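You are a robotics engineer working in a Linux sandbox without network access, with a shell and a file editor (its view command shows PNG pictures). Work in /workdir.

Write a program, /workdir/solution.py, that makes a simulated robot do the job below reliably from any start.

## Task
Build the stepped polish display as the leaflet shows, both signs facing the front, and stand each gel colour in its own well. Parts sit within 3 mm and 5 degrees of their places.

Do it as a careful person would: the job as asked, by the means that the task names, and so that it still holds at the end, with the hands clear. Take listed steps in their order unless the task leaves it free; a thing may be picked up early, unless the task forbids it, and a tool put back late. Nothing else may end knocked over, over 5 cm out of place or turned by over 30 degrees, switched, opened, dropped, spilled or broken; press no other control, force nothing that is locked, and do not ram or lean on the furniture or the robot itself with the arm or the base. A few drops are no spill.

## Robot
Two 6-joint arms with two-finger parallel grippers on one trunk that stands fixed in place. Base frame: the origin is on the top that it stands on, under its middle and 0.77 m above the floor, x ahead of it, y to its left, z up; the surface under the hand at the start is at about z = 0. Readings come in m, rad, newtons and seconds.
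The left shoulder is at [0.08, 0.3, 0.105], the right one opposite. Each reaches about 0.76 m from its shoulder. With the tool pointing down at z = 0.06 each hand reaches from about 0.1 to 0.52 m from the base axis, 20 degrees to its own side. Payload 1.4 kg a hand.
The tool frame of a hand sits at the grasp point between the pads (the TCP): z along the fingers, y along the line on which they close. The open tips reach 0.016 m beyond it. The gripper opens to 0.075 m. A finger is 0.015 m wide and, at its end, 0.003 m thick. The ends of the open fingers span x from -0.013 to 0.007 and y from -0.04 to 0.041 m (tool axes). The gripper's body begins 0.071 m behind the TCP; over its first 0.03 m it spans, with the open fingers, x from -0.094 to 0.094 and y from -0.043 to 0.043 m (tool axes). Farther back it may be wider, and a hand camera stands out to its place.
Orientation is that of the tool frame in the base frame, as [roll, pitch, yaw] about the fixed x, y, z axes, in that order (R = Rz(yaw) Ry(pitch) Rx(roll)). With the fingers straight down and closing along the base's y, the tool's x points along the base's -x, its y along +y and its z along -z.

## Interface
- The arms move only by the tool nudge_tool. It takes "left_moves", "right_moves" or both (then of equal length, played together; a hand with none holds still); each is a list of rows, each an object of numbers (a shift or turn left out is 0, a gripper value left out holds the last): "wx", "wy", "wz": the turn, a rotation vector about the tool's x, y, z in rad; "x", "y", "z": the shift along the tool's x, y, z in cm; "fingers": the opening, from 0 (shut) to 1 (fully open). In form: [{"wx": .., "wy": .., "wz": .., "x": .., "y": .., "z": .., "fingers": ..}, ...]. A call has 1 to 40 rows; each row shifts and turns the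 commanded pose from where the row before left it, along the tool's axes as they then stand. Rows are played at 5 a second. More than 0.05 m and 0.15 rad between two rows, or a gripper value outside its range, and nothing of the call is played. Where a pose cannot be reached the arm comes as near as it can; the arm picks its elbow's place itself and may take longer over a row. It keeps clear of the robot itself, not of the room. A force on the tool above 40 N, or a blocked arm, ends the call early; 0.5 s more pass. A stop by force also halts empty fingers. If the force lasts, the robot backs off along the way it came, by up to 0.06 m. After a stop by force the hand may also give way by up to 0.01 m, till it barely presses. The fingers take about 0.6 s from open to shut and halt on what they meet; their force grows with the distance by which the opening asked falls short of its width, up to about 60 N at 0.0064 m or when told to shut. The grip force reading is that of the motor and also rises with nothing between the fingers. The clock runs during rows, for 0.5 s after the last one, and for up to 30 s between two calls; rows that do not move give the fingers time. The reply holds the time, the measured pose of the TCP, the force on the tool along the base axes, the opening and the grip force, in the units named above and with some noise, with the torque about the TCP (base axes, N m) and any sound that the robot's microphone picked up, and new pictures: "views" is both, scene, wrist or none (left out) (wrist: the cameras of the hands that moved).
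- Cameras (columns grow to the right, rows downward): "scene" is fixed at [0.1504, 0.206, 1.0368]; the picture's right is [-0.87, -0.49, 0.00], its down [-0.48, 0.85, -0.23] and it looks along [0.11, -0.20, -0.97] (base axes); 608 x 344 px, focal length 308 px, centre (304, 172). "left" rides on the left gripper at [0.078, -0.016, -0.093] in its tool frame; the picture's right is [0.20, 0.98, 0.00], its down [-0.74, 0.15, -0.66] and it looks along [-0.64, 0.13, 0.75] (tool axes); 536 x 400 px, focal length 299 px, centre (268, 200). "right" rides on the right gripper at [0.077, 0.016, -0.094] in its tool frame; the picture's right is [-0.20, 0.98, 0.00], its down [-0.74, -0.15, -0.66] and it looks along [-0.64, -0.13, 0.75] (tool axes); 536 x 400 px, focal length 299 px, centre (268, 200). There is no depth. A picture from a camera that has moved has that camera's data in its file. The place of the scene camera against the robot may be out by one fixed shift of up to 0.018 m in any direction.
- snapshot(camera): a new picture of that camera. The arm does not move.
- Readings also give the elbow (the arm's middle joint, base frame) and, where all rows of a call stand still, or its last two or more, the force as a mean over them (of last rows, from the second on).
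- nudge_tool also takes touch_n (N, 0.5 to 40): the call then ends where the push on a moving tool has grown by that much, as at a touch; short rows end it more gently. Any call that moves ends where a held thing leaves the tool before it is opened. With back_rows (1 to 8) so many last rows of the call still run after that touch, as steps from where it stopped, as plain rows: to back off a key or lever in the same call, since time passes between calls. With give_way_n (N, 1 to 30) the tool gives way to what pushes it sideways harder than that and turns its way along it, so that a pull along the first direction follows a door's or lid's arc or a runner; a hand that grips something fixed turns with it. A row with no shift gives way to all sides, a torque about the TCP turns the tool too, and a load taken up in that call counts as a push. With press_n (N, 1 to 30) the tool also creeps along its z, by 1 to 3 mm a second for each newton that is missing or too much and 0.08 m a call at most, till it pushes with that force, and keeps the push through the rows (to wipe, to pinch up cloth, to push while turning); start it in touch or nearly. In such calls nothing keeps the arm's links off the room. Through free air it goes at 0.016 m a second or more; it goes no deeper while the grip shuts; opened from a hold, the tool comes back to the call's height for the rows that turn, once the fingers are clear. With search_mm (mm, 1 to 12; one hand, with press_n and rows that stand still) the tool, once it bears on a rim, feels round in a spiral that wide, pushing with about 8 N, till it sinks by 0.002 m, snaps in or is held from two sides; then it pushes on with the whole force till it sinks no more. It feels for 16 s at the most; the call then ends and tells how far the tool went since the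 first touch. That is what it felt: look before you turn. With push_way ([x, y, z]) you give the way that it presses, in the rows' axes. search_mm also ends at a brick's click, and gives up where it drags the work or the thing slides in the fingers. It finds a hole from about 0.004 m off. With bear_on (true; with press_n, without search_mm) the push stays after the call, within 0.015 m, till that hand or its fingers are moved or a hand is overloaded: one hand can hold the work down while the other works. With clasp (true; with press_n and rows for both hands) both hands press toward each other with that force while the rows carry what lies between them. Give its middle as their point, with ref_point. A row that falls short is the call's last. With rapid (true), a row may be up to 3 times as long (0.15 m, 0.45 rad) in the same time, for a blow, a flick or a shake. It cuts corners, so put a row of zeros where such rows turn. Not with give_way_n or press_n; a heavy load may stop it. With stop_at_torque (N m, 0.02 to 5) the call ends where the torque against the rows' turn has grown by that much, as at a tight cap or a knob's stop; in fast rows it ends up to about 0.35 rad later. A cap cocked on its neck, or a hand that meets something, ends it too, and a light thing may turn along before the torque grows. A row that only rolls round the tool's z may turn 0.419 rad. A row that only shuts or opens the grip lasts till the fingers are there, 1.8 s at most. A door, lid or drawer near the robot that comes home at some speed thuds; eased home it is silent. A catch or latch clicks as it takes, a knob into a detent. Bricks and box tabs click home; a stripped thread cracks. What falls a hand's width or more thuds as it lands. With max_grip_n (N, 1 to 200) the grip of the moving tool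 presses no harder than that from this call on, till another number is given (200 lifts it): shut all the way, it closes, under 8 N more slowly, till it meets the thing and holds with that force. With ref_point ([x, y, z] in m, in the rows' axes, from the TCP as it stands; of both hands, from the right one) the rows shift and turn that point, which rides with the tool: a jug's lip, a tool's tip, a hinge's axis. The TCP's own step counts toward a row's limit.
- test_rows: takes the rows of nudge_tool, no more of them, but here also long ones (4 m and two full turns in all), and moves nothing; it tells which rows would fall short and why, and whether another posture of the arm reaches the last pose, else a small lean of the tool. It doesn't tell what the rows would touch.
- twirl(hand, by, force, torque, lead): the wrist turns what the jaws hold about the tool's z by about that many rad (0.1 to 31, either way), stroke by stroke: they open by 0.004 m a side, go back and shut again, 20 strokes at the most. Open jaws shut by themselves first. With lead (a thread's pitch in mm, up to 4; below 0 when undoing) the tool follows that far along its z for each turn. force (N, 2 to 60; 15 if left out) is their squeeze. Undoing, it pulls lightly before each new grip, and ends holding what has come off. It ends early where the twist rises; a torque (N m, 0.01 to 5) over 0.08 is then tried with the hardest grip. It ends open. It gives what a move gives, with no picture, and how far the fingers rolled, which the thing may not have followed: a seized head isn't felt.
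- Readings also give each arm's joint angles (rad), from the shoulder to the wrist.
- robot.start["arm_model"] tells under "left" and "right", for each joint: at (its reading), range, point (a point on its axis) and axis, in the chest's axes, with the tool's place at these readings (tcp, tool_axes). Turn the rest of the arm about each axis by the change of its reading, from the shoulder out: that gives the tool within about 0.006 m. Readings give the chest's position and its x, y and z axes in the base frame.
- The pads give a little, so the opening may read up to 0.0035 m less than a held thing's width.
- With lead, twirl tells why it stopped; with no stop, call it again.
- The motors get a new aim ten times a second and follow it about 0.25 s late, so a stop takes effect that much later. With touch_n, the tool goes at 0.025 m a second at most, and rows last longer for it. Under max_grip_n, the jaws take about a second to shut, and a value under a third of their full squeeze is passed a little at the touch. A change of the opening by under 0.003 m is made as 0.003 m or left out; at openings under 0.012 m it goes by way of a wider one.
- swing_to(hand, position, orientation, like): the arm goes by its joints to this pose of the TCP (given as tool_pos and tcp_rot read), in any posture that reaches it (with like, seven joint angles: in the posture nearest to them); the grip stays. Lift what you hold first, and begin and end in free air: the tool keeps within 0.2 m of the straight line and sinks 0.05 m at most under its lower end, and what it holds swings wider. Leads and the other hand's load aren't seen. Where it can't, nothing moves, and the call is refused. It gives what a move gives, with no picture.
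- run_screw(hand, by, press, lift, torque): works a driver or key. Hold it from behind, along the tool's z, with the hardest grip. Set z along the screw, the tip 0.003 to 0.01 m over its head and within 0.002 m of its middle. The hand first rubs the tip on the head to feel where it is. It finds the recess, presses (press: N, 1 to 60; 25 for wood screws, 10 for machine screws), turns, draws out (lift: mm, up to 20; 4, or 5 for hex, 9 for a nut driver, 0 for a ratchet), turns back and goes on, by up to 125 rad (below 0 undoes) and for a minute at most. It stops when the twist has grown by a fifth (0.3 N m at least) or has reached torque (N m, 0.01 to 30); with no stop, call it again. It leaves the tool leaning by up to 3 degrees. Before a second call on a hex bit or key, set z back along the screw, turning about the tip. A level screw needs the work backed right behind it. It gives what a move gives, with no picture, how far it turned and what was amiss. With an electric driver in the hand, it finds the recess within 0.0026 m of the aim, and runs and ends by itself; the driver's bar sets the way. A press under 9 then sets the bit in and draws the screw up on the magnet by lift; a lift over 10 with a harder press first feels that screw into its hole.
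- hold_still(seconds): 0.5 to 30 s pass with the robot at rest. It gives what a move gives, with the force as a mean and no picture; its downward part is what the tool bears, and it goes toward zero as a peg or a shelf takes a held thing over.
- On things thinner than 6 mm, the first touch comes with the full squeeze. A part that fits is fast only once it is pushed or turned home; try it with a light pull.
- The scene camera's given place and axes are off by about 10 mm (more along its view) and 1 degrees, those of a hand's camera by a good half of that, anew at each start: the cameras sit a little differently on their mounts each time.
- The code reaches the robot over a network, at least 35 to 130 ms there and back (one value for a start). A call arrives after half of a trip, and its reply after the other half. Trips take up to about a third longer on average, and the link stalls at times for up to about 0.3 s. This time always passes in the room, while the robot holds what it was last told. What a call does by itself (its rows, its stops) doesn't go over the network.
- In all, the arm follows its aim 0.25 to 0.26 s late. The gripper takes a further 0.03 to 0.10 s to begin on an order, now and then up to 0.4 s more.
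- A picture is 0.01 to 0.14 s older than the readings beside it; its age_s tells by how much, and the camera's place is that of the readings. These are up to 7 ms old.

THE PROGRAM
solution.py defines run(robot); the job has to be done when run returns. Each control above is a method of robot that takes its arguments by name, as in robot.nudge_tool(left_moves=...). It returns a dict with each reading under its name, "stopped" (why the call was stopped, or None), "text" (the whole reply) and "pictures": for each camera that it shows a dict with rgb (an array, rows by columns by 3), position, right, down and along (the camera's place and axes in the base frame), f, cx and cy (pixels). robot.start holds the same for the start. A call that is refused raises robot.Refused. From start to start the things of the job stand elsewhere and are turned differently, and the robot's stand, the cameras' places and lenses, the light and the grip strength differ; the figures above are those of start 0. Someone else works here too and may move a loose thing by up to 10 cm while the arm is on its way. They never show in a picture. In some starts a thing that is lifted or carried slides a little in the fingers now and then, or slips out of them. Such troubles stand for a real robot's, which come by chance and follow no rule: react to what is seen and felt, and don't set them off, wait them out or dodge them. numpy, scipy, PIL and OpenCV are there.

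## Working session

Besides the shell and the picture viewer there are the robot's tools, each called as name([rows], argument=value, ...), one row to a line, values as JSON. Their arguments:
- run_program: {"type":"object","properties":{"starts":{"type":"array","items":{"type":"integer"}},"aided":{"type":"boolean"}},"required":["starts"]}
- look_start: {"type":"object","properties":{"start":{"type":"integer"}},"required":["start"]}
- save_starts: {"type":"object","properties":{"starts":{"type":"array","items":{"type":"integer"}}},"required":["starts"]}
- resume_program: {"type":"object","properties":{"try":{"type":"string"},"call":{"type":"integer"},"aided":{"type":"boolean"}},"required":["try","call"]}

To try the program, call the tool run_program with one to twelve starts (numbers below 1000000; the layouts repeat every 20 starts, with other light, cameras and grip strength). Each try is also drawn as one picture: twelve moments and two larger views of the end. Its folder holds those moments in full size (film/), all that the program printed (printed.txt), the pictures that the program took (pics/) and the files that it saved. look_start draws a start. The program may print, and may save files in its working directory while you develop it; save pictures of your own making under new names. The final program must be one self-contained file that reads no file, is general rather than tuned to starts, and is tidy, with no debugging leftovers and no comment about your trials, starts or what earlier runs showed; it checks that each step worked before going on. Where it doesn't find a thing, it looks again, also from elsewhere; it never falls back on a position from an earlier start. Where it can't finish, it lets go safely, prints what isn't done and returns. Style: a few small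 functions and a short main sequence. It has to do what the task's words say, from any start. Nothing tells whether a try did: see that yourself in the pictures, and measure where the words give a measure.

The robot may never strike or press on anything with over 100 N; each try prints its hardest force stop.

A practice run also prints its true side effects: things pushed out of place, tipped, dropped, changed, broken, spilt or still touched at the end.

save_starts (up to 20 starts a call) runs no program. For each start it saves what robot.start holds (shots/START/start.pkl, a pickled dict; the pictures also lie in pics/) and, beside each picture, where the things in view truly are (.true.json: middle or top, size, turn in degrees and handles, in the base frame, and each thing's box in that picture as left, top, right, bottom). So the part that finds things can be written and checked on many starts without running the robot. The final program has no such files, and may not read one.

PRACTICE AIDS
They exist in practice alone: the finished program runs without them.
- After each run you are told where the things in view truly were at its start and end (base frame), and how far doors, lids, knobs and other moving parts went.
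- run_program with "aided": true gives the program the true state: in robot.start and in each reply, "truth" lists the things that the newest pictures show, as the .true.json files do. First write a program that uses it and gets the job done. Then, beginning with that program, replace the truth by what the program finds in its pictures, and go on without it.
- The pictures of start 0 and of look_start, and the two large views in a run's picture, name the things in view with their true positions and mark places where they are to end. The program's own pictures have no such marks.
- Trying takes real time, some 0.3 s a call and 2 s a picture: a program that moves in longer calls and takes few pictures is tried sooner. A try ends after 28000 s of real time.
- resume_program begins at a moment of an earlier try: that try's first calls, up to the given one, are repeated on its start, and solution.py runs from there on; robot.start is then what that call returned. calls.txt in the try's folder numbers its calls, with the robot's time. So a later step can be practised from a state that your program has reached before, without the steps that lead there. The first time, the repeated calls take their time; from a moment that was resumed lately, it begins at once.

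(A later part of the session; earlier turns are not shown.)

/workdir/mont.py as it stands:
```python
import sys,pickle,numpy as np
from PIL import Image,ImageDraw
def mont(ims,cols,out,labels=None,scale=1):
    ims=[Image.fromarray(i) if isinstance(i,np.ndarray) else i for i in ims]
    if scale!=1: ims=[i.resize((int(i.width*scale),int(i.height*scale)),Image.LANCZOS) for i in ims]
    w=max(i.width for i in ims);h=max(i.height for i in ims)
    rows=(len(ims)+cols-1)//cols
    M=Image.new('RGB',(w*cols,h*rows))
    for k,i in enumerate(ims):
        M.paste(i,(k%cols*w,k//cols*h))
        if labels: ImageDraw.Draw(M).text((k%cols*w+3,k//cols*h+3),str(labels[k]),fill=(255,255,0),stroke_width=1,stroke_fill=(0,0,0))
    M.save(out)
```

```bash
cd /workdir; cat src/h_hand.py src/i_base.py
```

```text
# ---------------------------------------------------------------- taking and placing

def reach_for(cell, arm, thing, grasp, opening, trust=.6):
    """Bring the open hand down to the grasp, looking twice on the way; if it lands on the thing, try beside."""
    planned = thing.pose
    go(cell, arm, planned @ up(50) @ grasp, opening)
    for reach, rise in ((15, 26), (5, 20)):
        shot = cell.shot(arm)
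        hone([shot], thing, reach)
        LOG('reach', P(thing.pose), thing.support, thing.seen, shots=[shot], things=[thing])
        if thing.support < trust or norm(offset(planned, thing.pose)[:3]) > 22:
            raise Failed("it is not where it was")
        arm.settle(thing.pose @ up(rise) @ grasp, 0, 1)
    for aside in (0, 1.5, -1.5, 3, -3):
        goal, over, clear = (thing.pose @ up(rise) @ grasp @ at(y=aside) for rise in (0, 15, 20))
        arm.settle(over, .8, 2)
        LOG('  over', offset(goal, arm.pose) / spread(1, 1))
        arm.slide(goal, 4)
        LOG('  down', offset(goal, arm.pose) / spread(1, 1))
        if (inv(thing.pose) @ arm.pose)[2, 3] < grasp[2, 3] + 5:
            return
        arm.slide(clear, 4)
    raise Failed("the fingers did not get round it")


def take(arm, thing, grasp, width, opening, play=(2, 2, 2)):
    """Close the hand; the thing then rides in the jaws, where it can only slide and pivot between the pads."""
    arm.grip(0)
    slip = offset(thing.pose @ grasp, arm.pose)
    LOG('take', arm.width, slip / spread(1, 1))
    if abs(arm.width - width) > 3.2:
        arm.grip(opening)
        raise Failed("the fingers missed it")
    upright = inv(grasp) @ level(grasp)
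    doubt = spread((play[0], .12, play[1]), (.15, play[2], .15))
    jaws = Body(moved(np.eye(4), -slip * [1, 0, 1, 0, 1, 0]) @ upright, doubt, parent=arm)
    thing.local, thing.doubt, thing.parent, thing.home = inv(grasp @ upright), np.zeros(6), jaws, None
    arm.load, arm.grasped = thing, (arm.pose, arm.width, opening)


def see_load(cell, arm):
    """Fit the held part, which may have slid and pivoted between the pads, until it rests; gives the last shot."""
    part, jaws = arm.load, arm.load.parent
    pivots = [np.r_[0, 0, 0, 0, angle * DEG, 0] for angle in sorted(span(16 * (jaws.doubt[4] > 0), 4), key=abs)]
    shifts = grid(span(6 * jaws.doubt[0], 1.5), [0], np.arange(-27, 7, 1.5) if jaws.doubt[2] else [0])
    for _ in range(3):
        shot, was = cell.shot(arm), jaws.local
        best_fit([shot], [part], jaws, pivots, shifts, bonus=.13)
        LOG('held', part.support, part.seen, offset(was, jaws.local) / spread(1, 1), shots=[shot], things=[part])
        if norm(offset(was, jaws.local)[:3]) < 3:
            break
    return shot


def watch_load(cell, arm):
    """Learn from the other hand's view of it where the ends of a held sign are against the display."""
    other, part = cell.other(arm), arm.load
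    park(cell, other, pose(cell.base.pose[:3, 3]) @ mirrored(other, -60, 110, 190, 15, 40))
    shot, seen = cell.shot(other), part.double(cell.base, spread((3, 0, 3), (0, 2, 0)))
    snap([shot], other, cell.display, grid(*[span(9, 1.5)] * 3), 2)
    fit([shot], cell.display)
    if best_fit([shot], [seen] + cell.display, seen, [np.zeros(6)], grid(span(9, 1), [0], span(9, 1))) > .7:
        LOG('watch', offset(part.pose, seen.pose) / spread(1, 1), [round(t.support, 2) for t in cell.display + [seen]], shots=[shot], things=cell.display + [seen])
        arm.local = holding(arm, seen.pose)


def let_go(arm, opening, doubt):
    """Open the hand; a side panel stays pressed down meanwhile, so that it does not tip in its slot."""
    if arm.load.shape is not PANEL:
        arm.relax()
    arm.load.attach(None, doubt)
    arm.load = None
    arm.grip(opening)


def holding(arm, T):
    """The tool pose that brings the held thing to T."""
    return T @ inv(arm.load.pose) @ arm.pose


def displaced(seat, tip, far, near):
    """The pose that leaves a part's ends, at plus and minus tip, this far from their places."""
    return seat @ pose(np.add(far, near) / 2, rot(np.cross(tip, np.subtract(far, near)) / (2 * tip @ tip)))


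def astray(part, seat, point):
    """How far this point of the part is from its place, in the seat's axes."""
    return apply(inv(seat) @ part.pose, point) - point


def sight(cell, arm, afresh=False):
    """Learn from the pictures where the held part is against the display."""
    shot, part, base = see_load(cell, arm), arm.load, cell.base
    was = base.local
    if afresh:
        align(shot, base, cell.display)
    fit([shot], cell.display + [part], (6, 4, 3, 2, 2))
    LOG('align', [round(t.support, 2) for t in cell.display + [part]], shots=[shot], things=cell.display + [part])
    if support(cell.display) < .5:
        raise Failed("the display is not where it was")
    if part.shape is HEADER:
        watch_load(cell, arm)
    if not afresh:  # what has changed since is play in the arm
        arm.local, base.local = was @ inv(base.local) @ arm.local, was


def feel_in(cell, arm, kind, seat, tip, feel, spots):
    """Press one end of the held part on the rim at spot after spot until it sinks, looking in between."""
    def command(spot, height):
        far, near = np.r_[spot, height], np.r_[spot, height + kind.slope]
        if feel.end < 0:
            far, near = np.r_[astray(arm.load, seat(), tip)[:2], feel.rim - 6], far
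            far = far + tip * (tip @ (near - far)) / (tip @ tip)
        return arm.aim(holding(arm, displaced(seat(), tip, far, near)))

    bias = np.zeros(2)
    for k, spot in enumerate(spots):
        lifted, pressed = command(spot + bias, feel.rim + 2.5), command(spot + bias, feel.rim - 4)
        if feel.search:
            arm.play(arm.line(arm.command, lifted, 4) + [lifted] + arm.line(lifted, pressed, 2.3))
        else:
            arm.play(arm.line(arm.command, pressed, 1) + [pressed])
        miss = astray(arm.load, seat(), feel.end * tip) - np.r_[spot, feel.rim]
        LOG('    peck', feel.end, feel.rim, miss + np.r_[spot, 0], spot, arm.force)
        if feel.search and norm(miss[:2]) > 9:
            return False
        if not -1.3 < miss[2] < 3:
            return miss[2] < 0
        bias = np.clip(bias - .5 * miss[:2], -2, 2)
        if feel.search and k % 2 == 0:
            sight(cell, arm)
            LOG('      seen', astray(arm.load, seat(), feel.end * tip) - [0, 0, feel.rim])
    return False


def push_home(arm, seat, tip):
    """Press the held part down where it stands, harder and with more of a wiggle until it is home."""
    ends = np.array([astray(arm.load, seat, end) for end in (tip, -tip)]) * [1, 1, 0]
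    for extra, wiggle, gap in ((2, 0, 1.2), (4, 0, 1.8), (6, 1.5, 2.5), (8, 2.5, 5)):
        goal = arm.aim(holding(arm, displaced(seat, tip, *ends - [0, 0, extra])))
        round_it = [pose(point) @ goal for point in circle(0, wiggle, 0, 8) if wiggle]
        arm.play(arm.line(arm.command, goal, 3) + round_it + [goal])
        LOG('  push', astray(arm.load, seat, tip), astray(arm.load, seat, -tip), arm.force)
        if max(astray(arm.load, seat, end)[2] for end in (tip, -tip)) < gap:
            return True
    return False


def sound(arm, seat, tip, spot, slope):
    """Learn how low a part hangs in the hand, by standing its far end on a surface at this spot."""
    def over(height):
        return holding(arm, up(height) @ displaced(seat, tip, spot, spot + [0, 0, slope]))

    arm.settle(over(14), .8, 2)
    arm.slide(over(-8), 2.5)
    LOG('  sound', astray(arm.load, seat, tip) - spot, arm.force)
    arm.load.local = arm.load.local @ up(spot[2] - astray(arm.load, seat, tip)[2])
    arm.slide(over(7), 2.5)


def line_up(cell, arm, kind, seat, tip, start):
    """Bring the held part just over its seat, by sight."""
    front = -(inv(seat()) @ cell.base.pose)[:3, 1] * kind.shy
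    for height, shyness, afresh in ((7, .3, True), (3, .05, False)):
        sight(cell, arm, afresh)
        LOG('   is', offset(seat(), arm.load.pose) / spread(1, 1))
        if afresh and not arm.load.parent.doubt[2]:
            sound(arm, seat(), tip, np.r_[start, kind.depth] + front, kind.slope)
        hover = np.r_[start, kind.depth + height] + shyness * front
        arm.settle(holding(arm, displaced(seat(), tip, hover, hover + [0, 0, kind.slope])), .6, 2)


def insert(cell, arm, kind, seat, scatter):
    """Line the held part up, feel its far end in, then its near end, and push it home."""
    facing = (inv(arm.load.pose) @ arm.pose)[:3, 0] * [-1, -1, 0]
    facing = facing / norm(facing)
    tip, axes, turns = kind.half * facing, np.array([facing[:2], [-facing[1], facing[0]]]), np.arange(16)
    spiral = scatter * turns[:, None] ** .5 * np.c_[np.cos(2.4 * turns), np.sin(2.4 * turns)]
    to_and_fro = np.outer(np.r_[0:13:1.4, 13:-16:-1.4, -16:16:1.4], [1, 0])
    line_up(cell, arm, kind, seat, tip, kind.feels[0].start @ axes)
    for feel in kind.feels:
        start = np.where(np.isnan(feel.start), axes @ astray(arm.load, seat(), tip)[:2], feel.start)
        spots = start + (spiral * feel.search if feel.search else to_and_fro)
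        if not feel_in(cell, arm, kind, seat, tip, feel, spots @ axes):
            return False
    return push_home(arm, seat(), tip)


def align(shot, base, mates):
    """Shift the display to where this shot shows it."""
    snap([shot], base, mates, grid(span(8, 1), span(8, 1), [0]), 2)


def approaches(arm, kind, T, grasp, rise, obstacles, least=2):
    """An option for each way round in which the hand can come down on a part at T."""
    for turn in kind.turns:
        poses = [T @ at(z=z, yaw=turn) @ grasp for z in (rise, rise / 2, 0)]
        twist = abs(wrap(heading(poses[0]) + 180 - arm.bearing(poses[0])))
        cramp = max(0, .14 - arm.motors(poses[0])[1])  # a joint trails its command, so it never gets to its limit
        cost = rate(arm, poses, kind.opening, obstacles, least) + (twist / 120) ** 2 + 15 * cramp
        yield cost, arm, poses, at(yaw=turn)


def plan_grasp(cell, kind, parts, seat):
    """The nearest and handiest of these parts, with an arm and a grasp that also suit the seat."""
    for arm in sorted(cell.arms, key=lambda arm: -arm.side * parts[0].pose[1, 3]):
        options = []
        for grasp, cost in kind.grasps:
            cost += min(way[0] for way in approaches(arm, kind, seat, grasp, kind.depth + 20, cell.without(*parts)))
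            for part in parts if cost < np.inf else ():
                options += [(cost + own + .02 * part.pose[0, 3], arm, poses, (arm, part, turn, grasp))
                            for own, _, poses, turn in approaches(arm, kind, part.pose, grasp, 50, cell.without(part))]
        plan = choose(cell, options)
        if plan:
            return plan


def pick_up(cell, kind, arm, part, turn, grasp):
    loose = part.parent is None
    opening = kind.opening + kind.spare * loose
    part.local = part.local @ turn
    reach_for(cell, arm, part, grasp, opening, kind.trust)
    take(arm, part, grasp, kind.width, opening, kind.play)
    if loose:
        cell.vacated.append((kind.shape, level(part.pose)))
    arm.slide(up(16) @ arm.pose, 4)
    arm.slide(up(24) @ arm.pose)
    shot = see_load(cell, arm)
    LOG('colour', part.colour, sorted(zip(np.round(colour_misses([shot], part, COLOURS), 2), COLOURS))[:3]) if part.colour else 0
    return arm


def free_spots(cell, kind, part):
    """Places where a shelf or a bottle can be put aside, the handiest first."""
    spots = [spot for shape, spot in cell.vacated if shape is kind.shape and kind in (SHELVES, BOTTLES)]
    spots += [cell.base.pose @ at(x, -138) for x in (65, 0, -65) if kind is BOTTLES]
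    spots.sort(key=lambda spot: -norm(spot[:2, 3] - [80, -300]) if kind is BOTTLES else spot[0, 3])
    return [spot for spot in spots if min(clearances(part.shape.cloud, [up(13) @ spot], cell.without(part))) > 12]


def turn_for(cell, arm, kind, T, rise):
    """The way round in which the hand can best bring its load down to T, if there is one."""
    grasp = inv(arm.load.pose) @ arm.pose
    return choose(cell, approaches(arm, kind, T, grasp, rise, cell.without(arm.load), -1))


def set_down(cell, arm, kind, spots):
    """Stand the held part on the first of these spots that is in reach."""
    part = arm.load
    for spot in spots:
        turn = turn_for(cell, arm, kind, spot, 30)
        if turn is not None:
            go(cell, arm, holding(arm, up(30) @ spot @ turn))
            see_load(cell, arm)
            arm.settle(holding(arm, up(10) @ spot @ turn), 1, 2)
            arm.slide(holding(arm, up(-1) @ spot @ turn), 3)
            let_go(arm, kind.opening, kind.loose)
            part.local = at(*part.pose[:2, 3], spot[2, 3], heading(part.pose))
            arm.slide(up(40) @ arm.pose, 8)
            return
    raise Failed("its place is out of reach")


def fetch(cell, kind, parts, seat):
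    """Pick up one of these parts for the seat, moving it first if it lies awkwardly; gives the arm."""
    part = parts[0]
    if isinstance(kind.shape, Sign) and part.parent is None:
        read_sign(cell, kind, part)
    plan = plan_grasp(cell, kind, parts, seat)
    for spot in [] if plan else free_spots(cell, kind, part):
        move = plan_grasp(cell, kind, [part], spot)
        if move:
            set_down(cell, pick_up(cell, kind, *move), kind, [spot])
            plan = plan_grasp(cell, kind, [part], seat)
        if plan:
            break
    if not plan:
        raise Failed("no grasp fits")
    return pick_up(cell, kind, *plan)


def place(cell, arm, kind, seat):
    """Put the held part in its seat and let go."""
    part = arm.load
    turn = turn_for(cell, arm, kind, seat(), kind.depth + 20)
    if turn is None:
        set_down(cell, arm, kind, free_spots(cell, kind, part))
        raise Failed("it has to be taken afresh")
    above = pose(cell.base.pose[:3, :3] @ [0, -kind.shy, kind.depth + 20])
    go(cell, arm, holding(arm, above @ seat() @ turn))
    for scatter in (.42, .6, .8):
        if insert(cell, arm, kind, lambda: seat() @ turn, scatter):
            let_go(arm, kind.opening, kind.loose)
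            part.local = seat()
            arm.slide(up(kind.depth + 20) @ arm.pose, 8)
            return
        arm.slide(up(kind.depth + 10 - astray(part, seat(), np.zeros(3))[2]) @ arm.pose, 4)
        arm.slide(holding(arm, above @ seat() @ turn), 4)
    raise Failed("it did not go in")


# ---------------------------------------------------------------- the base

SURVEY = ((205, 125, 165, 48, 12), (190, 140, 125, 45, 26), (220, 70, 130, 5, 5),
          (171, 45, 150, 81, 19), (290, 125, 125, 105, 0), (270, 70, 150, 155, -32))


def survey(cell):
    """Look at the middle of the table with both hands; gives the base and the free lane it lies in."""
    arms, views = cell.arms, []
    for arm in arms:
        park(cell, arm)
    for arm in arms:
        for view in SURVEY:
            arm.travel(mirrored(arm, *view))
            views.append((arm, arm.picture()))
        park(cell, arm)
        calibrate_camera(arm, [picture for owner, picture in views if owner is arm])
    resting = [arm.reading for arm in arms]
    base = calibrate(views)
    lane = None if base is None else free_lane(views, base[1, 3])
    for arm, reading in zip(arms, resting):
        arm.locate(reading)
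    if base is None:
        raise Failed("the base was not found")
    for arm in arms:
        arm.doubt = spread(1.5, .35)
    cell.base, cell.lane = Body(base, LYING, BASE), lane


def locate_base(cell):
    """Look for the base, with all that stands on it, from above."""
    base, mates = cell.base, cell.display
    for shot in (cell.shot(arm) for arm in cell.arms for _ in viewpoints(cell, arm, MIDDLE_VIEWS)):
        was = base.local
        for guess in [was] + [level(thing.pose) for thing in find_base(shot, LYING)[:3]]:
            base.local = guess
            align(shot, base, mates)
            fit([shot], mates)
            LOG('locate', P(base.pose), base.support, base.seen, support(mates), shots=[shot], things=mates)
            if support(mates) > .75 and sum(mate.seen for mate in mates) > 200:
                return
        base.local = was
    raise Failed("the base was not found")


def free_lane(views, middle):
    """The right and left limits of the bare wood between the trays."""
    across, wood = np.arange(-300, 300, 2.), []
    points = grid(across, np.arange(220, 400, 6), [4])[:, [1, 0, 2]]
    for arm, picture in views:
        shot = arm.recall(picture)
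        r, g, b = shot.image[shot.index(points)].T
        wood.append(np.where(shot.in_view(points), np.where((r > 1.15 * b) & (g > b), 1, -1), 0))
    taken = across[(np.sum(wood, 0).reshape(len(across), -1) < 0).mean(1) > .3]
    return max([-300, *taken[taken < middle - 80]]), min([300, *taken[taken > middle + 80]])


def rim_grasps():
    """One finger in a long slot and one outside the base."""
    for side, y, facing, lean in itertools.product((-1, 1), (8, -45, 60), (90, -90), (0, 15)):
        yield tool(side * 109.25, y, 25, facing, lean), .02 * lean + .004 * abs(y - 8)


def plan_stroke(cell, start, goal, pivot):
    """The arm, grasp and way that bring the base nearest to its goal in one go."""
    turn = wrap(heading(goal) - heading(start))
    turns = [turn + 90 * k for k in sorted(range(-4, 5), key=lambda k: abs(wrap(90 * k))) if abs(turn + 90 * k) < 215]
    for turn in turns:
        way, options = [start, up(55) @ start], []
        if abs(turn) > 12:
            way += [at(*pivot, 55, heading(start) + share * turn) for share in np.linspace(0, 1, 7)]
        way += [at(*goal[:2, 3], height, heading(start) + turn) for height in (55, 0)]
        for arm, (grasp, cost) in itertools.product(cell.arms, rim_grasps()):
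            poses = [T @ grasp for T in way[1:2] + way]
            options.append((cost + rate(arm, poses, 26, cell.loose), arm, poses, (arm, grasp, way)))
        plan = choose(cell, options)
        if plan:
            return plan
    raise Failed("the base cannot be reached")


def turn_base(cell):
    """Set the base down between the trays with its front to the robot."""
    base, lane = cell.base, cell.lane
    goal = at(255, np.clip(np.clip(np.mean(lane), -40, 30), lane[0] + 130, lane[1] - 130), 0, -90)
    pivot = 255, max(lane[0] + 166, np.mean(lane))
    for _ in range(5):
        if norm(offset(base.pose, goal) / spread(10, 4)) < 1:
            base.doubt = spread((2, 2, 0), (0, 0, .7))
            return
        arm, grasp, way = plan_stroke(cell, base.pose, goal, pivot)
        reach_for(cell, arm, base, grasp, 25.5)
        take(arm, base, grasp, 21.5, 25.5)
        for start, end in zip(way[:-2], way[1:-1]):
            count = int(norm(offset(start, end) / spread(25, 16))) + 1
            for k in range(1, count + 1):
                arm.slide(moved(start, offset(start, end) * k / count) @ grasp)
                arm.learn(1)
        arm.lead = np.zeros(6)
        arm.slide(way[-1] @ grasp, 5)
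        let_go(arm, 25.5, LYING)
        base.local = at(*base.pose[:2, 3], 0, heading(base.pose))
        arm.slide(up(50) @ arm.pose, 10)
        if hone([cell.shot(arm)], base, 12) < .7:
            raise Failed("the base is not where it was put")
    raise Failed("the base did not come to its place")
```

```bash
cd /workdir; cat src/j_job.py; cat dbg.py
```

```text
# ---------------------------------------------------------------- the job

ROWS = "front shelf", "middle shelf", "back shelf"
SIDES = "left side panel", "right side panel"
LEAFLET = (  # stage by stage, each part's name, kind, place on the base, and the parts that carry it
    [(name, PANELS, at(x, 8, 6), ()) for name, x in zip(SIDES, (-95, 95))],
    [(name, SHELVES, at(0, y + 8, z + 6), SIDES) for name, (y, z) in zip(ROWS, STEPS)],
    [("header sign", HEADERS, at(0, 77, 141), SIDES), ("price sign", PRICES, at(0, -87, 6), ())],
    [(name, BOTTLES, at(x, STEPS[row][0] + 8, STEPS[row][1] + 10), (ROWS[row],))
     for name, (row, x) in zip(COLOURS, itertools.product((2, 1, 0), WELLS))])
ASKEW = spread(2.5, 2.5)
FRONT_VIEWS = tool(0, -20, 205, 90, 35), tool(-75, -75, 150, 50, 25), tool(75, -75, 150, 130, 25)


def seat_of(cell, kind, home, carriers):
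    """A place on the base, shifted with the parts that carry it."""
    shifts = []
    for part in (cell.built[name] for name in carriers):
        point = apply(inv(part.home), home[:3, 3] + [0, 0, kind.depth])
        point[0] *= part.shape is SHELF
        shifts.append(apply(part.local, point) - apply(part.home, point))
    return cell.base.pose @ pose(np.mean(shifts or [np.zeros(3)], 0)) @ home


def view_display(cell, view):
    """A shot from this place over the base, with the display fitted to it."""
    shot = view_from(cell, [cell.base.pose @ at(y=-back) @ view for back in (0, 20, 40)], 20)
    align(shot, cell.base, cell.display)
    fit([shot], cell.display)
    LOG('view', [round(t.support, 2) for t in cell.display], shots=[shot], things=cell.display)
    return shot


def sits(shot, part, kind):
    """Whether the shot shows this part in its place."""
    if part.seen > 30 and part.support < .8:
        stray = part.double(part.parent, ASKEW)
        if hone([shot], stray, 10, (1, -1, 2, -2)) > max(part.support + .15, kind.trust):
            part.local, part.support = stray.local, stray.support
    eye = apply(inv(part.parent.pose), shot.camera.pose[:3, 3])
    seen, wanted = (apply(T, part.shape.corners) - eye for T in (part.local, part.home))
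    misfit = (norm(np.cross(seen, wanted), axis=1) / norm(seen, axis=1)).max()  # across the line of sight
    LOG('  sits', NAME(part), part.support, part.seen, misfit, offset(part.home, part.local) / spread(1, 1))
    facing = not isinstance(part.shape, Sign) or lettering([shot], part) > .08
    LOG('  facing', lettering([shot], part)) if isinstance(part.shape, Sign) else 0
    return part.seen > 30 and part.support > kind.trust and misfit < 3.5 and facing


def confirm(cell, steps, *first):
    """See that these parts are in their places; one that no view shows there counts as loose again."""
    shots, doubtful = [], {name: kind for name, kind, *_ in steps}
    for shot in itertools.chain(first, (view_display(cell, view) for view in FRONT_VIEWS)):
        shots.append(shot.fix_to(cell.base))
        doubtful = {name: kind for name, kind in doubtful.items() if not sits(shot, cell.built[name], kind)}
        if not doubtful:
            return
        restore({cell.built[name]: cell.built[name].home for name in doubtful})
    for name, kind in doubtful.items():
        part = cell.built.pop(name)
        part.attach(cell.base, ASKEW)
        if hone(shots, part, 12, (1, -1, 2, -2)) < kind.trust:
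            part.attach(None, kind.loose)
        face_about(shots, part)
        LOG('astray', P(part.pose), part.support, part.seen, shots=shots[:3], things=[part])
        cell.loose.append(part)
    raise Failed(f"the {name} does not sit in its place")


def build(cell, name, kind, home, carriers):
    """Fetch a part, put it in its place, and see that it stays there."""
    seat = functools.partial(seat_of, cell, kind, home, carriers)
    LOG('=====', name)
    arm = next((arm for arm in cell.arms if arm.load), None)
    arm = arm or fetch(cell, kind, find(cell, kind, name if kind is BOTTLES else None), seat())
    part = arm.load
    place(cell, arm, kind, seat)
    part.attach(cell.base, kind.snug, home)
    cell.loose.remove(part)
    cell.built[name] = part
    shot = cell.shot(arm)
    align(shot, cell.base, cell.display)
    fit([shot], cell.display)
    LOG('free', shots=[shot], things=cell.display)
    confirm(cell, [(name, kind)], shot)


def complete(cell, stage):
    for step in stage:
        if step[0] not in cell.built:
            build(cell, *step)
    confirm(cell, stage)


def withdraw(cell, arm):
    """Lift the hand out of where it was working, and note if its load is gone."""
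    if arm.load and arm.width < arm.grasped[1] - 2:
        cell.loose = [thing for thing in cell.loose if thing is not arm.load]
        arm.load.attach(None, LYING)
        arm.load = None
        arm.grip(arm.grasped[2])
    for rise in (20, 20):
        if rate(arm, [up(rise) @ arm.pose], arm.width, []) < np.inf:
            arm.slide(up(rise) @ arm.pose, 6)
    park(cell, arm)


def recover(cell):
    """After a mishap, get the hands clear and look at everything afresh."""
    for arm in cell.arms:
        withdraw(cell, arm)
    if cell.base:
        if cell.base.parent is None:
            locate_base(cell)
        for arm in cell.arms[::-1]:
            if not arm.load:
                take_stock(cell, arm)
        cell.loose = [thing for thing in cell.loose if thing.shape is not SHELF or thing.parent or thing.support > .7]
        if cell.lacks(SHELVES):
            find_fallen(cell)


def persist(cell, action, *arguments):
    """Do a step, and try again while it goes wrong no more than six times without progress."""
    setbacks = []
    while True:
        try:
            if setbacks:
                recover(cell)
            return action(cell, *arguments)
        except Failed as trouble:
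            LOG('FAILED', action.__name__, trouble)
            setbacks.append(len(cell.built))
            if setbacks.count(setbacks[-1]) > 6:
                raise


def put_back(cell, arm):
    """Return the hand's load to where it was taken from."""
    place, _, opening = arm.grasped
    go(cell, arm, up(40) @ place)
    arm.settle(up(16) @ place, .6, 3)
    arm.slide(place, 3)
    let_go(arm, opening, LYING)


def finish(cell):
    """Leave both hands empty and clear of the work."""
    for arm in cell.arms:
        with contextlib.suppress(Failed, arm.robot.Refused):
            if arm.load:
                withdraw(cell, arm)
            if arm.load:
                put_back(cell, arm)
            withdraw(cell, arm)


def run(robot):
    cell = Cell(robot)
    try:
        persist(cell, survey)
        for arm in cell.arms[::-1]:
            persist(cell, take_stock, arm)
        persist(cell, turn_base)
        for stage in LEAFLET:
            persist(cell, complete, stage)
        print("The display is finished.")
    except (Failed, Missing, robot.Refused) as trouble:
        missing = [name for stage in LEAFLET for name, *_ in stage if name not in cell.built]
        print(f"Stopped, because {trouble}. Not done:", ", ".join(missing) or "the last check")
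    finish(cell)

import pickle,os,json,glob
np.set_printoptions(precision=2,suppress=True,linewidth=200,legacy='1.25')
def P(T): return '(%.1f %.1f %.1f y%.1f t%.1f)'%(*T[:3,3],heading(T),tilt(T))
_n=[0]
def _overlay(shot,things,s=1.5):
    im=cv2.resize(shot.rgb.astype(np.uint8),None,fx=s,fy=s,interpolation=cv2.INTER_CUBIC).copy()
    for t in things:
        r=shot.edges(t)
        if not len(r):continue
        px,n=shot.trace(t.pose,r);m=shot.match(t.pose,r,2);ok=(m[2]>.1)&(abs(((m[0]-px)*n).sum(1))<.9)
        for u,o in zip(px,ok): cv2.circle(im,tuple(int(v) for v in np.round(((u+.5)*s-.5)*16)),10,(0,255,0) if o else (255,0,0),-1,cv2.LINE_AA,4)
    return im
def LOG(*a,shots=(),things=()):
    tag=''
    if shots:
        _n[0]+=1;tag='#%d'%_n[0]
        _dump(_n[0],a,shots[0],things)
        cv2.imwrite('o%03d.jpg'%_n[0],np.hstack([_overlay(s,things) for s in shots])[...,::-1],[cv2.IMWRITE_JPEG_QUALITY,92])
    with open('log.txt','a') as f: print(tag,*[round(x,2) if isinstance(x,float) else x for x in a],file=f)
def truths(robot_start_no):
    d={(t['name'],tuple(t['centre'])):t for f in glob.glob(f'/workdir/shots/{robot_start_no%20}/pics/*.true.json') for t in json.load(open(f))['things']}
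    return [(t['name'],at(1000*t['centre'][0],1000*t['centre'][1],1000*t['foot_top_z'][0],t['yaw'])) for t in d.values()]
def which(base):
    return min(range(20),key=lambda s:norm(offset(dict(truths(s))['display base'],base)/spread(1,1)))
PECKS=[];CHOSE={}
def NAME(t): return t.colour or [n for n in ('PANEL','SHELF','HEADER','PRICE','BOTTLE','BASE') if globals()[n] is t.shape][0]

def _sname(shape):
    for n in ('PANEL','SHELF','HEADER','PRICE','BOTTLE','BASE','WRIST','CAMERA'):
        if globals()[n] is shape: return n
    return 'F%d'%FINGERS.index(shape)
def _dump(k,a,shot,things):
    bodies=list(dict.fromkeys(b for t in [shot.camera,*shot.blockers,*things] for b in t.chain()))
    ix=lambda b:None if b is None else bodies.index(b)
    d=dict(k=k,text=str(a[0]),sum=int(shot.rgb.sum()),f=shot.focal,c=shot.centre+.5,cam=ix(shot.camera),blockers=[ix(b) for b in shot.blockers],things=[ix(b) for b in things],
        bodies=[(b.local,b.doubt,b.shape and _sname(b.shape),ix(b.parent),b.home,b.colour,b.support,b.seen) for b in bodies])
    with open('scenes.pkl','ab') as f: pickle.dump(d,f)

def _hues(m,names):
    i,j=linear_sum_assignment(m);c=m[i,j].sum();out=[]
    for a,b in zip(i,j):
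        n=m.copy();n[a,b]=1e3;p,q=linear_sum_assignment(n)
        out.append('%s %.2f/%.2f%s'%(names[b],m[a,b],min(n[p,q].sum()-c,9),'' if m[a].argmin()==b else '!'+names[m[a].argmin()]))
    return ' '.join(out)
```

```bash
cd /workdir; cut -c1-220 runs/052_start60/log.txt | head -70
```

```text
 calibration [0.59 0.87 1.17 1.15 0.83 0.81 0.76 1.48 1.14 0.62]
 hues white 0.01/1.07 blue 0.04/1.13 teal 0.00/1.71 pink 0.00/1.07 red 0.01/0.87 black 0.01/1.96 brown 0.10/0.87 yellow 0.01/1.48 orange 0.01/1.15 grey 0.00/1.29 green 0.02/1.59 purple 0.04/1.13
#1 found 
   PANEL (330.1 -413.1 4.0 y-90.3 t0.1) 0.65 
   PANEL (330.5 -462.7 3.9 y-90.3 t0.1) 0.63 
   white (306.8 -194.4 4.0 y0.0 t0.0) 0.71 
   blue (296.3 -323.7 3.7 y0.0 t0.0) 0.70 
   teal (238.4 -208.2 3.9 y0.0 t0.0) 0.69 
   pink (353.3 -266.2 3.7 y0.0 t0.0) 0.69 
   red (238.0 -323.8 4.4 y0.0 t0.0) 0.67 
   black (355.1 -207.8 3.2 y0.0 t0.0) 0.66 
   brown (248.1 -259.8 4.0 y0.0 t0.0) 0.66 
   yellow (295.8 -266.1 3.9 y0.0 t0.0) 0.66 
   orange (412.5 -208.1 3.2 y0.0 t0.0) 0.61 
   grey (353.3 -323.8 3.6 y0.0 t0.0) 0.57 
   green (412.0 -324.3 3.4 y0.0 t0.0) 0.56 
   purple (396.4 -254.5 3.3 y0.0 t0.0) 0.54 
   HEADER (320.2 -506.5 4.0 y179.5 t4.3) 0.59
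#2 found 
   SHELF (303.9 283.2 12.0 y93.1 t0.0) 0.97 
   SHELF (377.4 285.4 12.0 y94.6 t0.0) 0.95 
   SHELF (231.0 280.8 12.0 y95.1 t0.0) 0.91 
   PRICE (435.9 293.2 3.9 y-85.9 t1.1) 0.65
 chose left -2.31 (263.0 102.2 25.0 y180.0 t165.0)
#3 reach (285.8 0.5 0.0 y166.6 t0.0) 0.99 163
#4 reach (285.7 0.2 0.0 y166.7 t0.0) 0.99 146
   over [ -3.98  -0.04 -14.43  -0.06   0.08   0.16]
   down [-0.79 -0.23 -0.58 -0.11 -0.03  0.16]
 take 21.2 [-1.09 -0.16 -0.59 -0.22  0.03  0.17]
 TROUBLE left stopped in row 3 (left hand): the held thing left the tool; the commanded pose is now the measured one (390.2 -30.4 66.5 y76.1 t167.3) (388.7 -31.2 71.6 y76.8 t166.4)
 FAILED turn_base the left arm did not get there: stopped in row 3 (left hand): the held thing left the tool; the commanded pose is now the measured one
#5 locate (279.7 13.6 39.8 y166.5 t0.9) 0.37 653 0.37
#6 locate (292.0 1.9 0.0 y-13.4 t0.0) 0.87 652 0.87
 hues blue 0.05/1.20 white 0.02/1.15 red 0.01/0.87 pink 0.00/1.15 yellow 0.02/1.38 teal 0.00/1.58 brown 0.07/0.87 black 0.04/1.64 orange 0.03/1.24 green 0.01/1.65 grey 0.01/1.21 purple 0.05/1.20
#7 found 
   PANEL (330.5 -462.1 3.9 y-90.2 t0.3) 0.62 
   PANEL (330.0 -413.8 3.8 y-90.6 t0.2) 0.62 
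   blue (296.4 -323.5 3.7 y0.0 t0.0) 0.72 
   white (307.0 -194.4 4.0 y0.0 t0.0) 0.69 
   red (238.1 -323.6 4.2 y0.0 t0.0) 0.68 
   pink (353.1 -266.1 3.8 y0.0 t0.0) 0.68 
   yellow (296.0 -266.2 3.9 y0.0 t0.0) 0.67 
   teal (238.1 -207.8 3.9 y0.0 t0.0) 0.67 
   brown (248.0 -259.5 4.0 y0.0 t0.0) 0.66 
   black (355.4 -207.6 3.2 y0.0 t0.0) 0.65 
   orange (412.5 -208.0 3.3 y0.0 t0.0) 0.62 
   green (412.5 -324.4 3.3 y0.0 t0.0) 0.57 
   grey (353.6 -323.7 3.6 y0.0 t0.0) 0.55 
   purple (397.0 -254.2 3.2 y0.0 t0.0) 0.55 
   HEADER (320.3 -506.5 4.0 y179.6 t4.2) 0.56
#8 found 
   SHELF (303.8 283.2 12.0 y93.2 t0.0) 0.96 
   SHELF (377.4 285.6 12.0 y94.7 t0.0) 0.95 
   SHELF (231.1 280.8 12.0 y95.2 t0.0) 0.90 
   PRICE (436.0 293.4 3.9 y-85.8 t1.3) 0.63
 chose right -2.32 (263.0 -116.2 25.0 y180.0 t165.0)
#9 reach (291.3 4.3 0.0 y-13.3 t0.0) 0.95 179
#10 reach (291.1 5.0 0.0 y-13.3 t0.0) 0.95 165
   over [ -2.74  -0.39 -13.32   0.04   0.18   0.06]
   down [-0.57  0.15 -1.42  0.13 -0.05  0.06]
 take 21.2 [-0.18  1.11 -1.23 -0.15  0.03  0.07]
 ===== left side panel
 chose right 0.92 (317.1 -413.5 41.8 y179.5 t150.1)
#11 reach (331.1 -412.7 3.7 y-90.6 t0.2) 0.87 270
#12 reach (331.6 -411.6 3.7 y-90.5 t0.2) 0.88 307
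   over [ -7.47  -0.36 -12.93   0.04  -0.04  -0.06]
   down [-0.37 -0.08  0.07 -0.08  0.11  0.24]
 take 5.4 [-0.44 -0.28  0.53  0.01 -0.13  0.25]
#13 held 0.81 189 [-0.86  0.02  0.54 -0.01 -0.19  0.08]
 chose right -2.72 (244.8 82.3 43.2 y-179.7 t149.7)
```

```bash
cd /workdir; cut -c1-220 runs/052_start54/log.txt | sed -n '20,110p'
```

```text
   SHELF (249.4 338.3 12.0 y88.0 t0.0) 0.95 
   SHELF (322.1 334.2 12.0 y89.5 t0.0) 0.94 
   SHELF (176.8 342.7 12.0 y90.0 t0.0) 0.89 
   PRICE (382.8 335.3 3.7 y-90.8 t1.0) 0.63
 chose left -2.14 (263.0 -79.2 25.0 y-0.0 t180.0)
#3 reach (270.0 32.1 0.0 y81.9 t0.0) 1.0 221
#4 reach (271.2 32.1 0.0 y81.9 t0.0) 1.0 230
   over [  1.11  -0.38 -13.94  -0.12   0.29   0.29]
   down [-0.41  0.53 -1.2   0.07 -0.22 -0.16]
 take 21.3 [-0.18  0.7  -0.88  0.01 -0.28 -0.1 ]
 ===== left side panel
 chose right -0.08 (265.3 -383.4 41.8 y-176.3 t150.0)
#5 reach (278.7 -380.2 3.9 y-88.5 t0.1) 0.86 285
#6 reach (279.3 -379.6 3.9 y-88.3 t0.1) 0.88 321
   over [ -7.25  -0.18 -13.05   0.14  -0.03  -0.02]
   down [ 0.01  0.35 -0.04  0.16 -0.26 -0.17]
 take 5.4 [ 0.03  0.04 -0.04  0.15 -0.31 -0.16]
#7 held 0.94 157 [-0.74 -0.01  0.6  -0.03 -0.3  -0.05]
 chose right -2.69 (246.7 125.9 43.4 y179.8 t149.4)
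#8 held 0.92 154 [ 0.31 -0.    0.07  0.02 -0.15  0.03]
#9 align [0.96, 0.88]
    is [ 3.7  -2.22 19.64 -0.71 -1.17  0.5 ]
#10 held 0.89 154 [ 0.28 -0.08  0.32 -0.04  0.04 -0.01]
#11 align [0.98, 0.87]
    is [ 0.95 -4.64 19.18 -3.1  -0.26  0.14]
     peck 1 10 [ 0.25 -3.45 -5.03] [ 0. -3.] [-0.7 -0.2 -1.3]
     peck -1 10 [ 0.16  0.36 -4.91] [0.24 3.5 ] [ 0.2  0.9 -0.5]
   push [-1.75 -1.23  0.74] [-0.32 -1.22  1.67] [-0.8  0.4  2.5]
   push [-1.37 -0.41  0.55] [-0.25 -0.41  1.47] [-0.6  1.   4.2]
#12 free
   sits PANEL 0.94 325 0.34 [ 0.01  0.08  0.11  0.01 -0.05  0.14]
 ===== right side panel
 chose right -0.15 (266.3 -430.9 42.0 y-178.2 t150.0)
 go right (248.3 127.7 72.2 y179.3 t149.3) (266.3 -430.9 92.0 y-178.2 t150.0) 2.91
#13 reach (280.3 -429.7 4.0 y-88.3 t0.1) 0.9 298
#14 reach (280.8 -429.9 4.0 y-88.3 t0.2) 0.91 322
   over [ -7.93  -0.27 -13.85   0.27  -0.26   0.26]
   down [-0.25 -0.24  0.16 -0.03  0.21 -0.1 ]
 take 5.4 [-0.1  -0.34  0.63  0.09  0.09 -0.1 ]
#15 held 0.82 157 [-0.03 -0.05  0.74 -0.03 -0.   -0.  ]
 chose right -2.82 (250.1 -64.0 42.8 y179.8 t150.1)
 TROUBLE right stopped in row 26 (right hand): the held thing left the tool; the commanded pose is now the measured one (267.1 -46.7 95.1 y-179.7 t147.4) (251.4 -70.3 69.3 y-175.9 t152.6)
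 FAILED complete the right arm did not get there: stopped in row 26 (right hand): the held thing left the tool; the commanded pose is now the measured one
#16 locate (250.8 30.6 0.0 y-90.4 t0.0) 0.89 454 0.89
 hues orange 0.01/1.36 pink 0.04/1.06 yellow 0.06/1.53 blue 0.20/1.32 red 0.14/0.86 purple 0.00/1.48 white 0.04/1.06 teal 0.02/1.54 green 0.01/1.66 grey 0.01/1.32 black 0.01/1.63 brown 0.02/0.86
#17 found 
   orange (373.2 -164.7 3.1 y0.0 t0.0) 0.74 
   pink (311.8 -220.7 3.7 y0.0 t0.0) 0.74 
   yellow (246.2 -230.9 4.0 y0.0 t0.0) 0.68 
   blue (250.9 -275.7 4.0 y0.0 t0.0) 0.68 
   red (193.2 -272.5 4.0 y0.0 t0.0) 0.68 
   purple (370.2 -223.4 3.4 y0.0 t0.0) 0.66 
   white (256.7 -160.1 3.9 y0.0 t0.0) 0.65 
   teal (197.8 -157.0 4.1 y0.0 t0.0) 0.65 
   green (367.9 -281.4 3.3 y0.0 t0.0) 0.64 
   grey (308.8 -278.9 3.7 y0.0 t0.0) 0.62 
   black (315.0 -162.7 3.4 y0.0 t0.0) 0.59 
   brown (195.8 -215.8 3.9 y0.0 t0.0) 0.58 
   HEADER (272.0 -478.2 4.0 y-178.9 t2.1) 0.66
#18 found 
   SHELF (249.4 338.5 12.0 y88.0 t0.0) 0.95 
   SHELF (321.9 334.4 12.0 y89.5 t0.0) 0.94 
   SHELF (176.7 342.7 12.0 y90.0 t0.0) 0.89 
   PRICE (383.0 335.7 3.7 y-90.8 t1.3) 0.61
 ===== right side panel
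 hues pink 0.03/1.14 orange 0.02/1.31 blue 0.10/1.42 yellow 0.03/1.78 red 0.20/0.88 white 0.07/1.14 teal 0.04/1.79 purple 0.00/1.52 green 0.01/1.55 grey 0.02/1.42 brown 0.01/0.88 black 0.01/1.51
#19 found 
   pink (311.7 -220.5 3.7 y0.0 t0.0) 0.75 
   orange (372.8 -164.4 3.3 y0.0 t0.0) 0.72 
   blue (250.7 -275.6 4.1 y0.0 t0.0) 0.71 
   yellow (246.3 -230.6 4.0 y0.0 t0.0) 0.68 
   red (193.3 -272.4 4.0 y0.0 t0.0) 0.67 
   white (256.8 -159.9 3.9 y0.0 t0.0) 0.66 
   teal (197.6 -156.8 4.0 y0.0 t0.0) 0.65 
   purple (370.2 -222.9 3.4 y0.0 t0.0) 0.64 
   green (367.5 -281.0 3.3 y0.0 t0.0) 0.63 
   grey (308.8 -278.7 3.7 y0.0 t0.0) 0.63 
   brown (196.0 -215.2 3.9 y0.0 t0.0) 0.62 
   black (314.8 -162.6 3.5 y0.0 t0.0) 0.57 
   HEADER (271.7 -478.6 4.0 y-178.4 t1.6) 0.72
#20 found 
   SHELF (249.3 338.3 12.0 y88.0 t0.0) 0.95 
   SHELF (322.0 334.3 12.0 y89.4 t0.0) 0.95 
   SHELF (176.7 342.6 12.0 y90.0 t0.0) 0.90 
   PRICE (382.8 335.6 3.7 y-90.8 t0.8) 0.62
 hues yellow 0.09/1.40 red 0.04/1.24 pink 0.01/0.92 orange 0.01/1.37 white 0.00/0.92 purple 0.00/1.56 blue 0.20/1.36 black 0.04/1.08 green 0.01/1.63 teal 0.03/1.47 grey 0.00/1.36 brown 0.04/1.08
#21 found 
   yellow (246.1 -230.1 4.0 y0.0 t0.0) 0.75 
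   red (193.5 -273.5 4.1 y0.0 t0.0) 0.74 
   pink (311.3 -220.5 3.8 y0.0 t0.0) 0.74 
   orange (372.9 -165.0 3.4 y0.0 t0.0) 0.71 
```

```bash
cd /workdir; grep -l "left the tool" runs/*/log.txt | while read f; do echo "$f: $(grep -B400 'left the tool' $f | grep -E '=====|TROUBLE.*left the tool' | tail -2 | cut -c1-40,120-200 | tr '\n' '|')"; done; cat ed.py; cat fal.py | head -40; cat dev.py | head -60
```

```text
runs/034_start0/log.txt:  TROUBLE left stopped in row 2 (left han61.9 26.7 93.2 y116.6 t162.9) (358.8 32.5 91.3 y120.6 t162.8)|
runs/041_start0/log.txt:  ===== back shelf| TROUBLE left stopped in row 10 (left ha244.0 179.0 167.5 y91.1 t159.9) (291.1 -4.9 129.9 y89.4 t157.2)|
runs/043_start4/log.txt:  TROUBLE left stopped in row 3 (left han48.4 16.2 64.9 y110.2 t177.4) (347.1 14.9 65.9 y110.2 t177.2)|
runs/044_start18/log.txt:  ===== front shelf| TROUBLE left stopped in row 3 (left han70.4 363.7 68.5 y-81.6 t178.3) (171.5 361.8 69.8 y-81.8 t178.2)|
runs/045_start29/log.txt:  TROUBLE right stopped in row 4 (right h(348.9 46.1 64.7 y-82.5 t165.5) (348.2 47.2 68.6 y-83.0 t164.9)|
runs/046_start21/log.txt:  ===== left side panel| TROUBLE right stopped in row 33 (right  (260.7 30.7 81.5 y-179.8 t153.8) (261.4 30.0 78.4 y-179.5 t154.2)|
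runs/047_start0/log.txt:  TROUBLE left stopped in row 3 (left han89.0 90.6 90.2 y172.1 t161.9) (289.9 88.3 90.5 y173.3 t161.4)|
runs/051_start51/log.txt:  ===== front shelf| TROUBLE left stopped in row 3 (left han31.0 268.2 67.8 y86.6 t178.4) (231.3 267.7 69.0 y86.3 t178.0)|
runs/052_start54/log.txt:  ===== right side panel| TROUBLE right stopped in row 26 (right  (267.1 -46.7 95.1 y-179.7 t147.4) (251.4 -70.3 69.3 y-175.9 t152.6)|
runs/052_start55/log.txt:  TROUBLE left stopped in row 1 (left han78.8 103.4 85.6 y172.1 t178.0) (275.4 102.2 87.0 y172.2 t177.6)|
runs/052_start58/log.txt:  ===== front shelf| TROUBLE left stopped in row 1 (left han72.0 363.0 71.4 y-81.7 t178.4) (189.7 109.7 236.0 y104.0 t158.3)|
runs/052_start60/log.txt:  TROUBLE left stopped in row 3 (left han90.2 -30.4 66.5 y76.1 t167.3) (388.7 -31.2 71.6 y76.8 t166.4)|
def sub(f,a,b,c=1):
    f='/workdir/src/'+f;s=open(f).read();assert s.count(a)>=1,(f,a);open(f,'w').write(s.replace(a,b,c))
def func(f,name,new):
    import re
    f='/workdir/src/'+f;s=open(f).read()
    m=re.search(r'^def %s\(.*?(?=^\S|\Z)'%name,s,re.S|re.M);m=re.search(r'^def %s\([^\n]*\n(?:(?:[ ][^\n]*|)\n)*'%name,s,re.M);assert m,name
    tail='\n\n' if m.end()<len(s) else ''
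    open(f,'w').write(s[:m.start()]+(new.strip('\n')+'\n'+tail if new.strip() else '')+s[m.end():])
from dev import *
import os,re,ast
def groups(run):
    out=[]
    for p in pics_of(run):
        p['cam']=p['file'].split('_')[-1][:-4]
        if out and out[-1]['cam']==p['cam'] and norm(np.subtract(out[-1]['position'],p['position']))<.004: out[-1]=p
        else: out.append(p)
    return out
def load(run):
    st=int(run.split('start')[1]);r=R();r.start=pickle.load(open(f'shots/{st%20}/start.pkl','rb'))
    cell=Cell(r);g=groups(run);g=[p for p in g if not p['file'].split('/')[-1].startswith('000')]
    f=f'runs/{run}/cal.pkl'
    if not os.path.exists(f):
        views=[(getattr(cell,p['cam']),p) for p in g[:12]]
        for a in cell.arms: calibrate_camera(a,[p for o,p in views if o is a])
        assert calibrate(views) is not None
        pickle.dump([(a.errors,a.camera.local) for a in cell.arms],open(f,'wb'))
    for a,(e,c) in zip(cell.arms,pickle.load(open(f,'rb'))): a.adopt(e);a.camera.local=c;a.doubt=spread(1.5,.35)
    return cell,g
def cases(run):
    cell,g=load(run);sc=scenes(run);L=open(f'runs/{run}/log.txt').read().split('\n')
    num=lambda f:int(f.split('/')[-1].split('_')[0])
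    for i,l in enumerate(L):
        if l.startswith(' DROP'):
            ks=[];truth=None
            for m in L[i:]:
                if re.match(r'#\d+ locate',m): ks.append(int(m[1:].split()[0]))
                if m.startswith(' TRUTH'): truth=ast.literal_eval(m[7:]);break
            if not truth: continue
            a=num(sc[ks[0]]['file']);b=min([num(p['file']) for p in g if p['cam']=='scene' and num(p['file'])>a])
            pics=[p for p in g if a<=num(p['file'])<b and p['cam']!='scene']
            _,disp=scene(sc[ks[-1]])
            yield cell,pics,disp,truth
if __name__=='__main__':
    out=[]
    for s in range(6):
        run=f'047_start{s}'
        for cell,pics,disp,truth in cases(run):
            shots=[]
import glob,pickle,time,json,sys
for f in sorted(glob.glob('/workdir/src/*.py')): exec(compile(open(f).read(),f,'exec'))
from mont import mont
np.set_printoptions(precision=2,suppress=True,linewidth=200)
def overlay(shot,things,s=1.5,gamma=1):
    im=cv2.resize((255*(shot.rgb/255)**gamma).astype(np.uint8),None,fx=s,fy=s,interpolation=cv2.INTER_CUBIC).copy()
    for t in things:
        r=shot.edges(t)
        if not len(r):continue
        px,n=shot.trace(t.pose,r);m=shot.match(t.pose,r,2);ok=(m[2]>.1)&(abs(((m[0]-px)*n).sum(1))<.9)
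        for u,o in zip(px,ok): cv2.circle(im,tuple(np.round(((u+.5)*s-.5)*16).astype(int)),10,(0,255,0) if o else (255,0,0),-1,cv2.LINE_AA,4)
    return im

class R: pass
def truth(st):
    d={'things':list({(t['name'],tuple(t['centre'])):t for f in glob.glob(f'/workdir/shots/{st%20}/pics/*.true.json') for t in json.load(open(f))['things']}.values())}
    return [(t['name'],at(1000*t['centre'][0],1000*t['centre'][1],1000*t['foot_top_z'][0],t['yaw'])) for t in d['things']]
def P(T): return '(%.1f %.1f %.1f y%.1f t%.1f)'%(*T[:3,3],heading(T),tilt(T))
def load_cal(run,st,sel=None):
    import os
    start,log=pickle.load(open(f'/workdir/runs/{run:03d}_start{st}/log.pkl','rb'))
    r=R();r.start=start;arms=[Arm(r,n) for n in ('left','right')];f=f'/workdir/runs/{run:03d}_start{st}/cal.pkl'
    if not os.path.exists(f):
        sel=sel or [0,1,3,8,12,14]
        for a in arms: calibrate_camera(a,[log[a.name][k] for k in sel])
        base,who=calibrate([(a,log[a.name][k]) for a in arms for k in sel])
        pickle.dump((base,[(a.errors,a.camera.local) for a in arms]),open(f,'wb'))
    base,c=pickle.load(open(f,'rb'))
    for a,(e,cam) in zip(arms,c): a.adopt(e);a.camera.local=cam
    return arms,log,base
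def LOG(*a,**k): pass
def NAME(t): return t.colour or [n for n in ('PANEL','SHELF','HEADER','PRICE','BOTTLE','BASE') if globals()[n] is t.shape][0]
def pics_of(run):
    out=[]
    for f in sorted(glob.glob(f'/workdir/runs/{run}/pics/*.png'),key=lambda f:int(f.split('/')[-1].split('_')[0])):
        d=json.load(open(f[:-4]+'.json'));d['rgb']=cv2.imread(f)[...,::-1].copy();d['file']=f;out.append(d)
    return out
def pic_for(run,pics,k):
    o=cv2.resize(cv2.imread(f'/workdir/runs/{run}/o{k:03d}.jpg')[...,::-1],(67,50),interpolation=cv2.INTER_AREA).astype(float)
    for p in pics:
        if 'small' not in p: p['small']=cv2.resize(p['rgb'],(67,50),interpolation=cv2.INTER_AREA).astype(float)
    return min(pics,key=lambda p:abs(p['small']-o).mean())

def scenes(run):
    import os
    out={};f=open(f'/workdir/runs/{run}/scenes.pkl','rb');ixf=f'/workdir/runs/{run}/sums.pkl'
    if not os.path.exists(ixf): pickle.dump({int(cv2.imread(p).sum()):p for p in glob.glob(f'/workdir/runs/{run}/pics/*.png')},open(ixf,'wb'))
    sums=pickle.load(open(ixf,'rb'))
    while True:
        try: d=pickle.load(f)
        except EOFError: return out
        d['file']=sums.get(d['sum']);out[d['k']]=d
def scene(d):
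    sh=lambda n:None if n is None else FINGERS[int(n[1])] if n[0]=='F' else globals()[n]
    bs=[Body(l,db,sh(n)) for l,db,n,*_ in d['bodies']]
    for b,(_,_,_,p,h,c,su,se) in zip(bs,d['bodies']): b.parent=None if p is None else bs[p];b.home,b.colour,b.support,b.seen=h,c,su,se
    return Shot(dict(rgb=cv2.imread(d['file'])[...,::-1].copy(),f=d['f'],cx=d['c'][0],cy=d['c'][1]),bs[d['cam']],[bs[i] for i in d['blockers']]),[bs[i] for i in d['things']]
def sheet(ims,cols=2,f='v/m.png'):
    while len(ims)%cols: ims.append(0*ims[0])
    cv2.imwrite(f,np.vstack([np.hstack(ims[i:i+cols]) for i in range(0,len(ims),cols)])[...,::-1])
```

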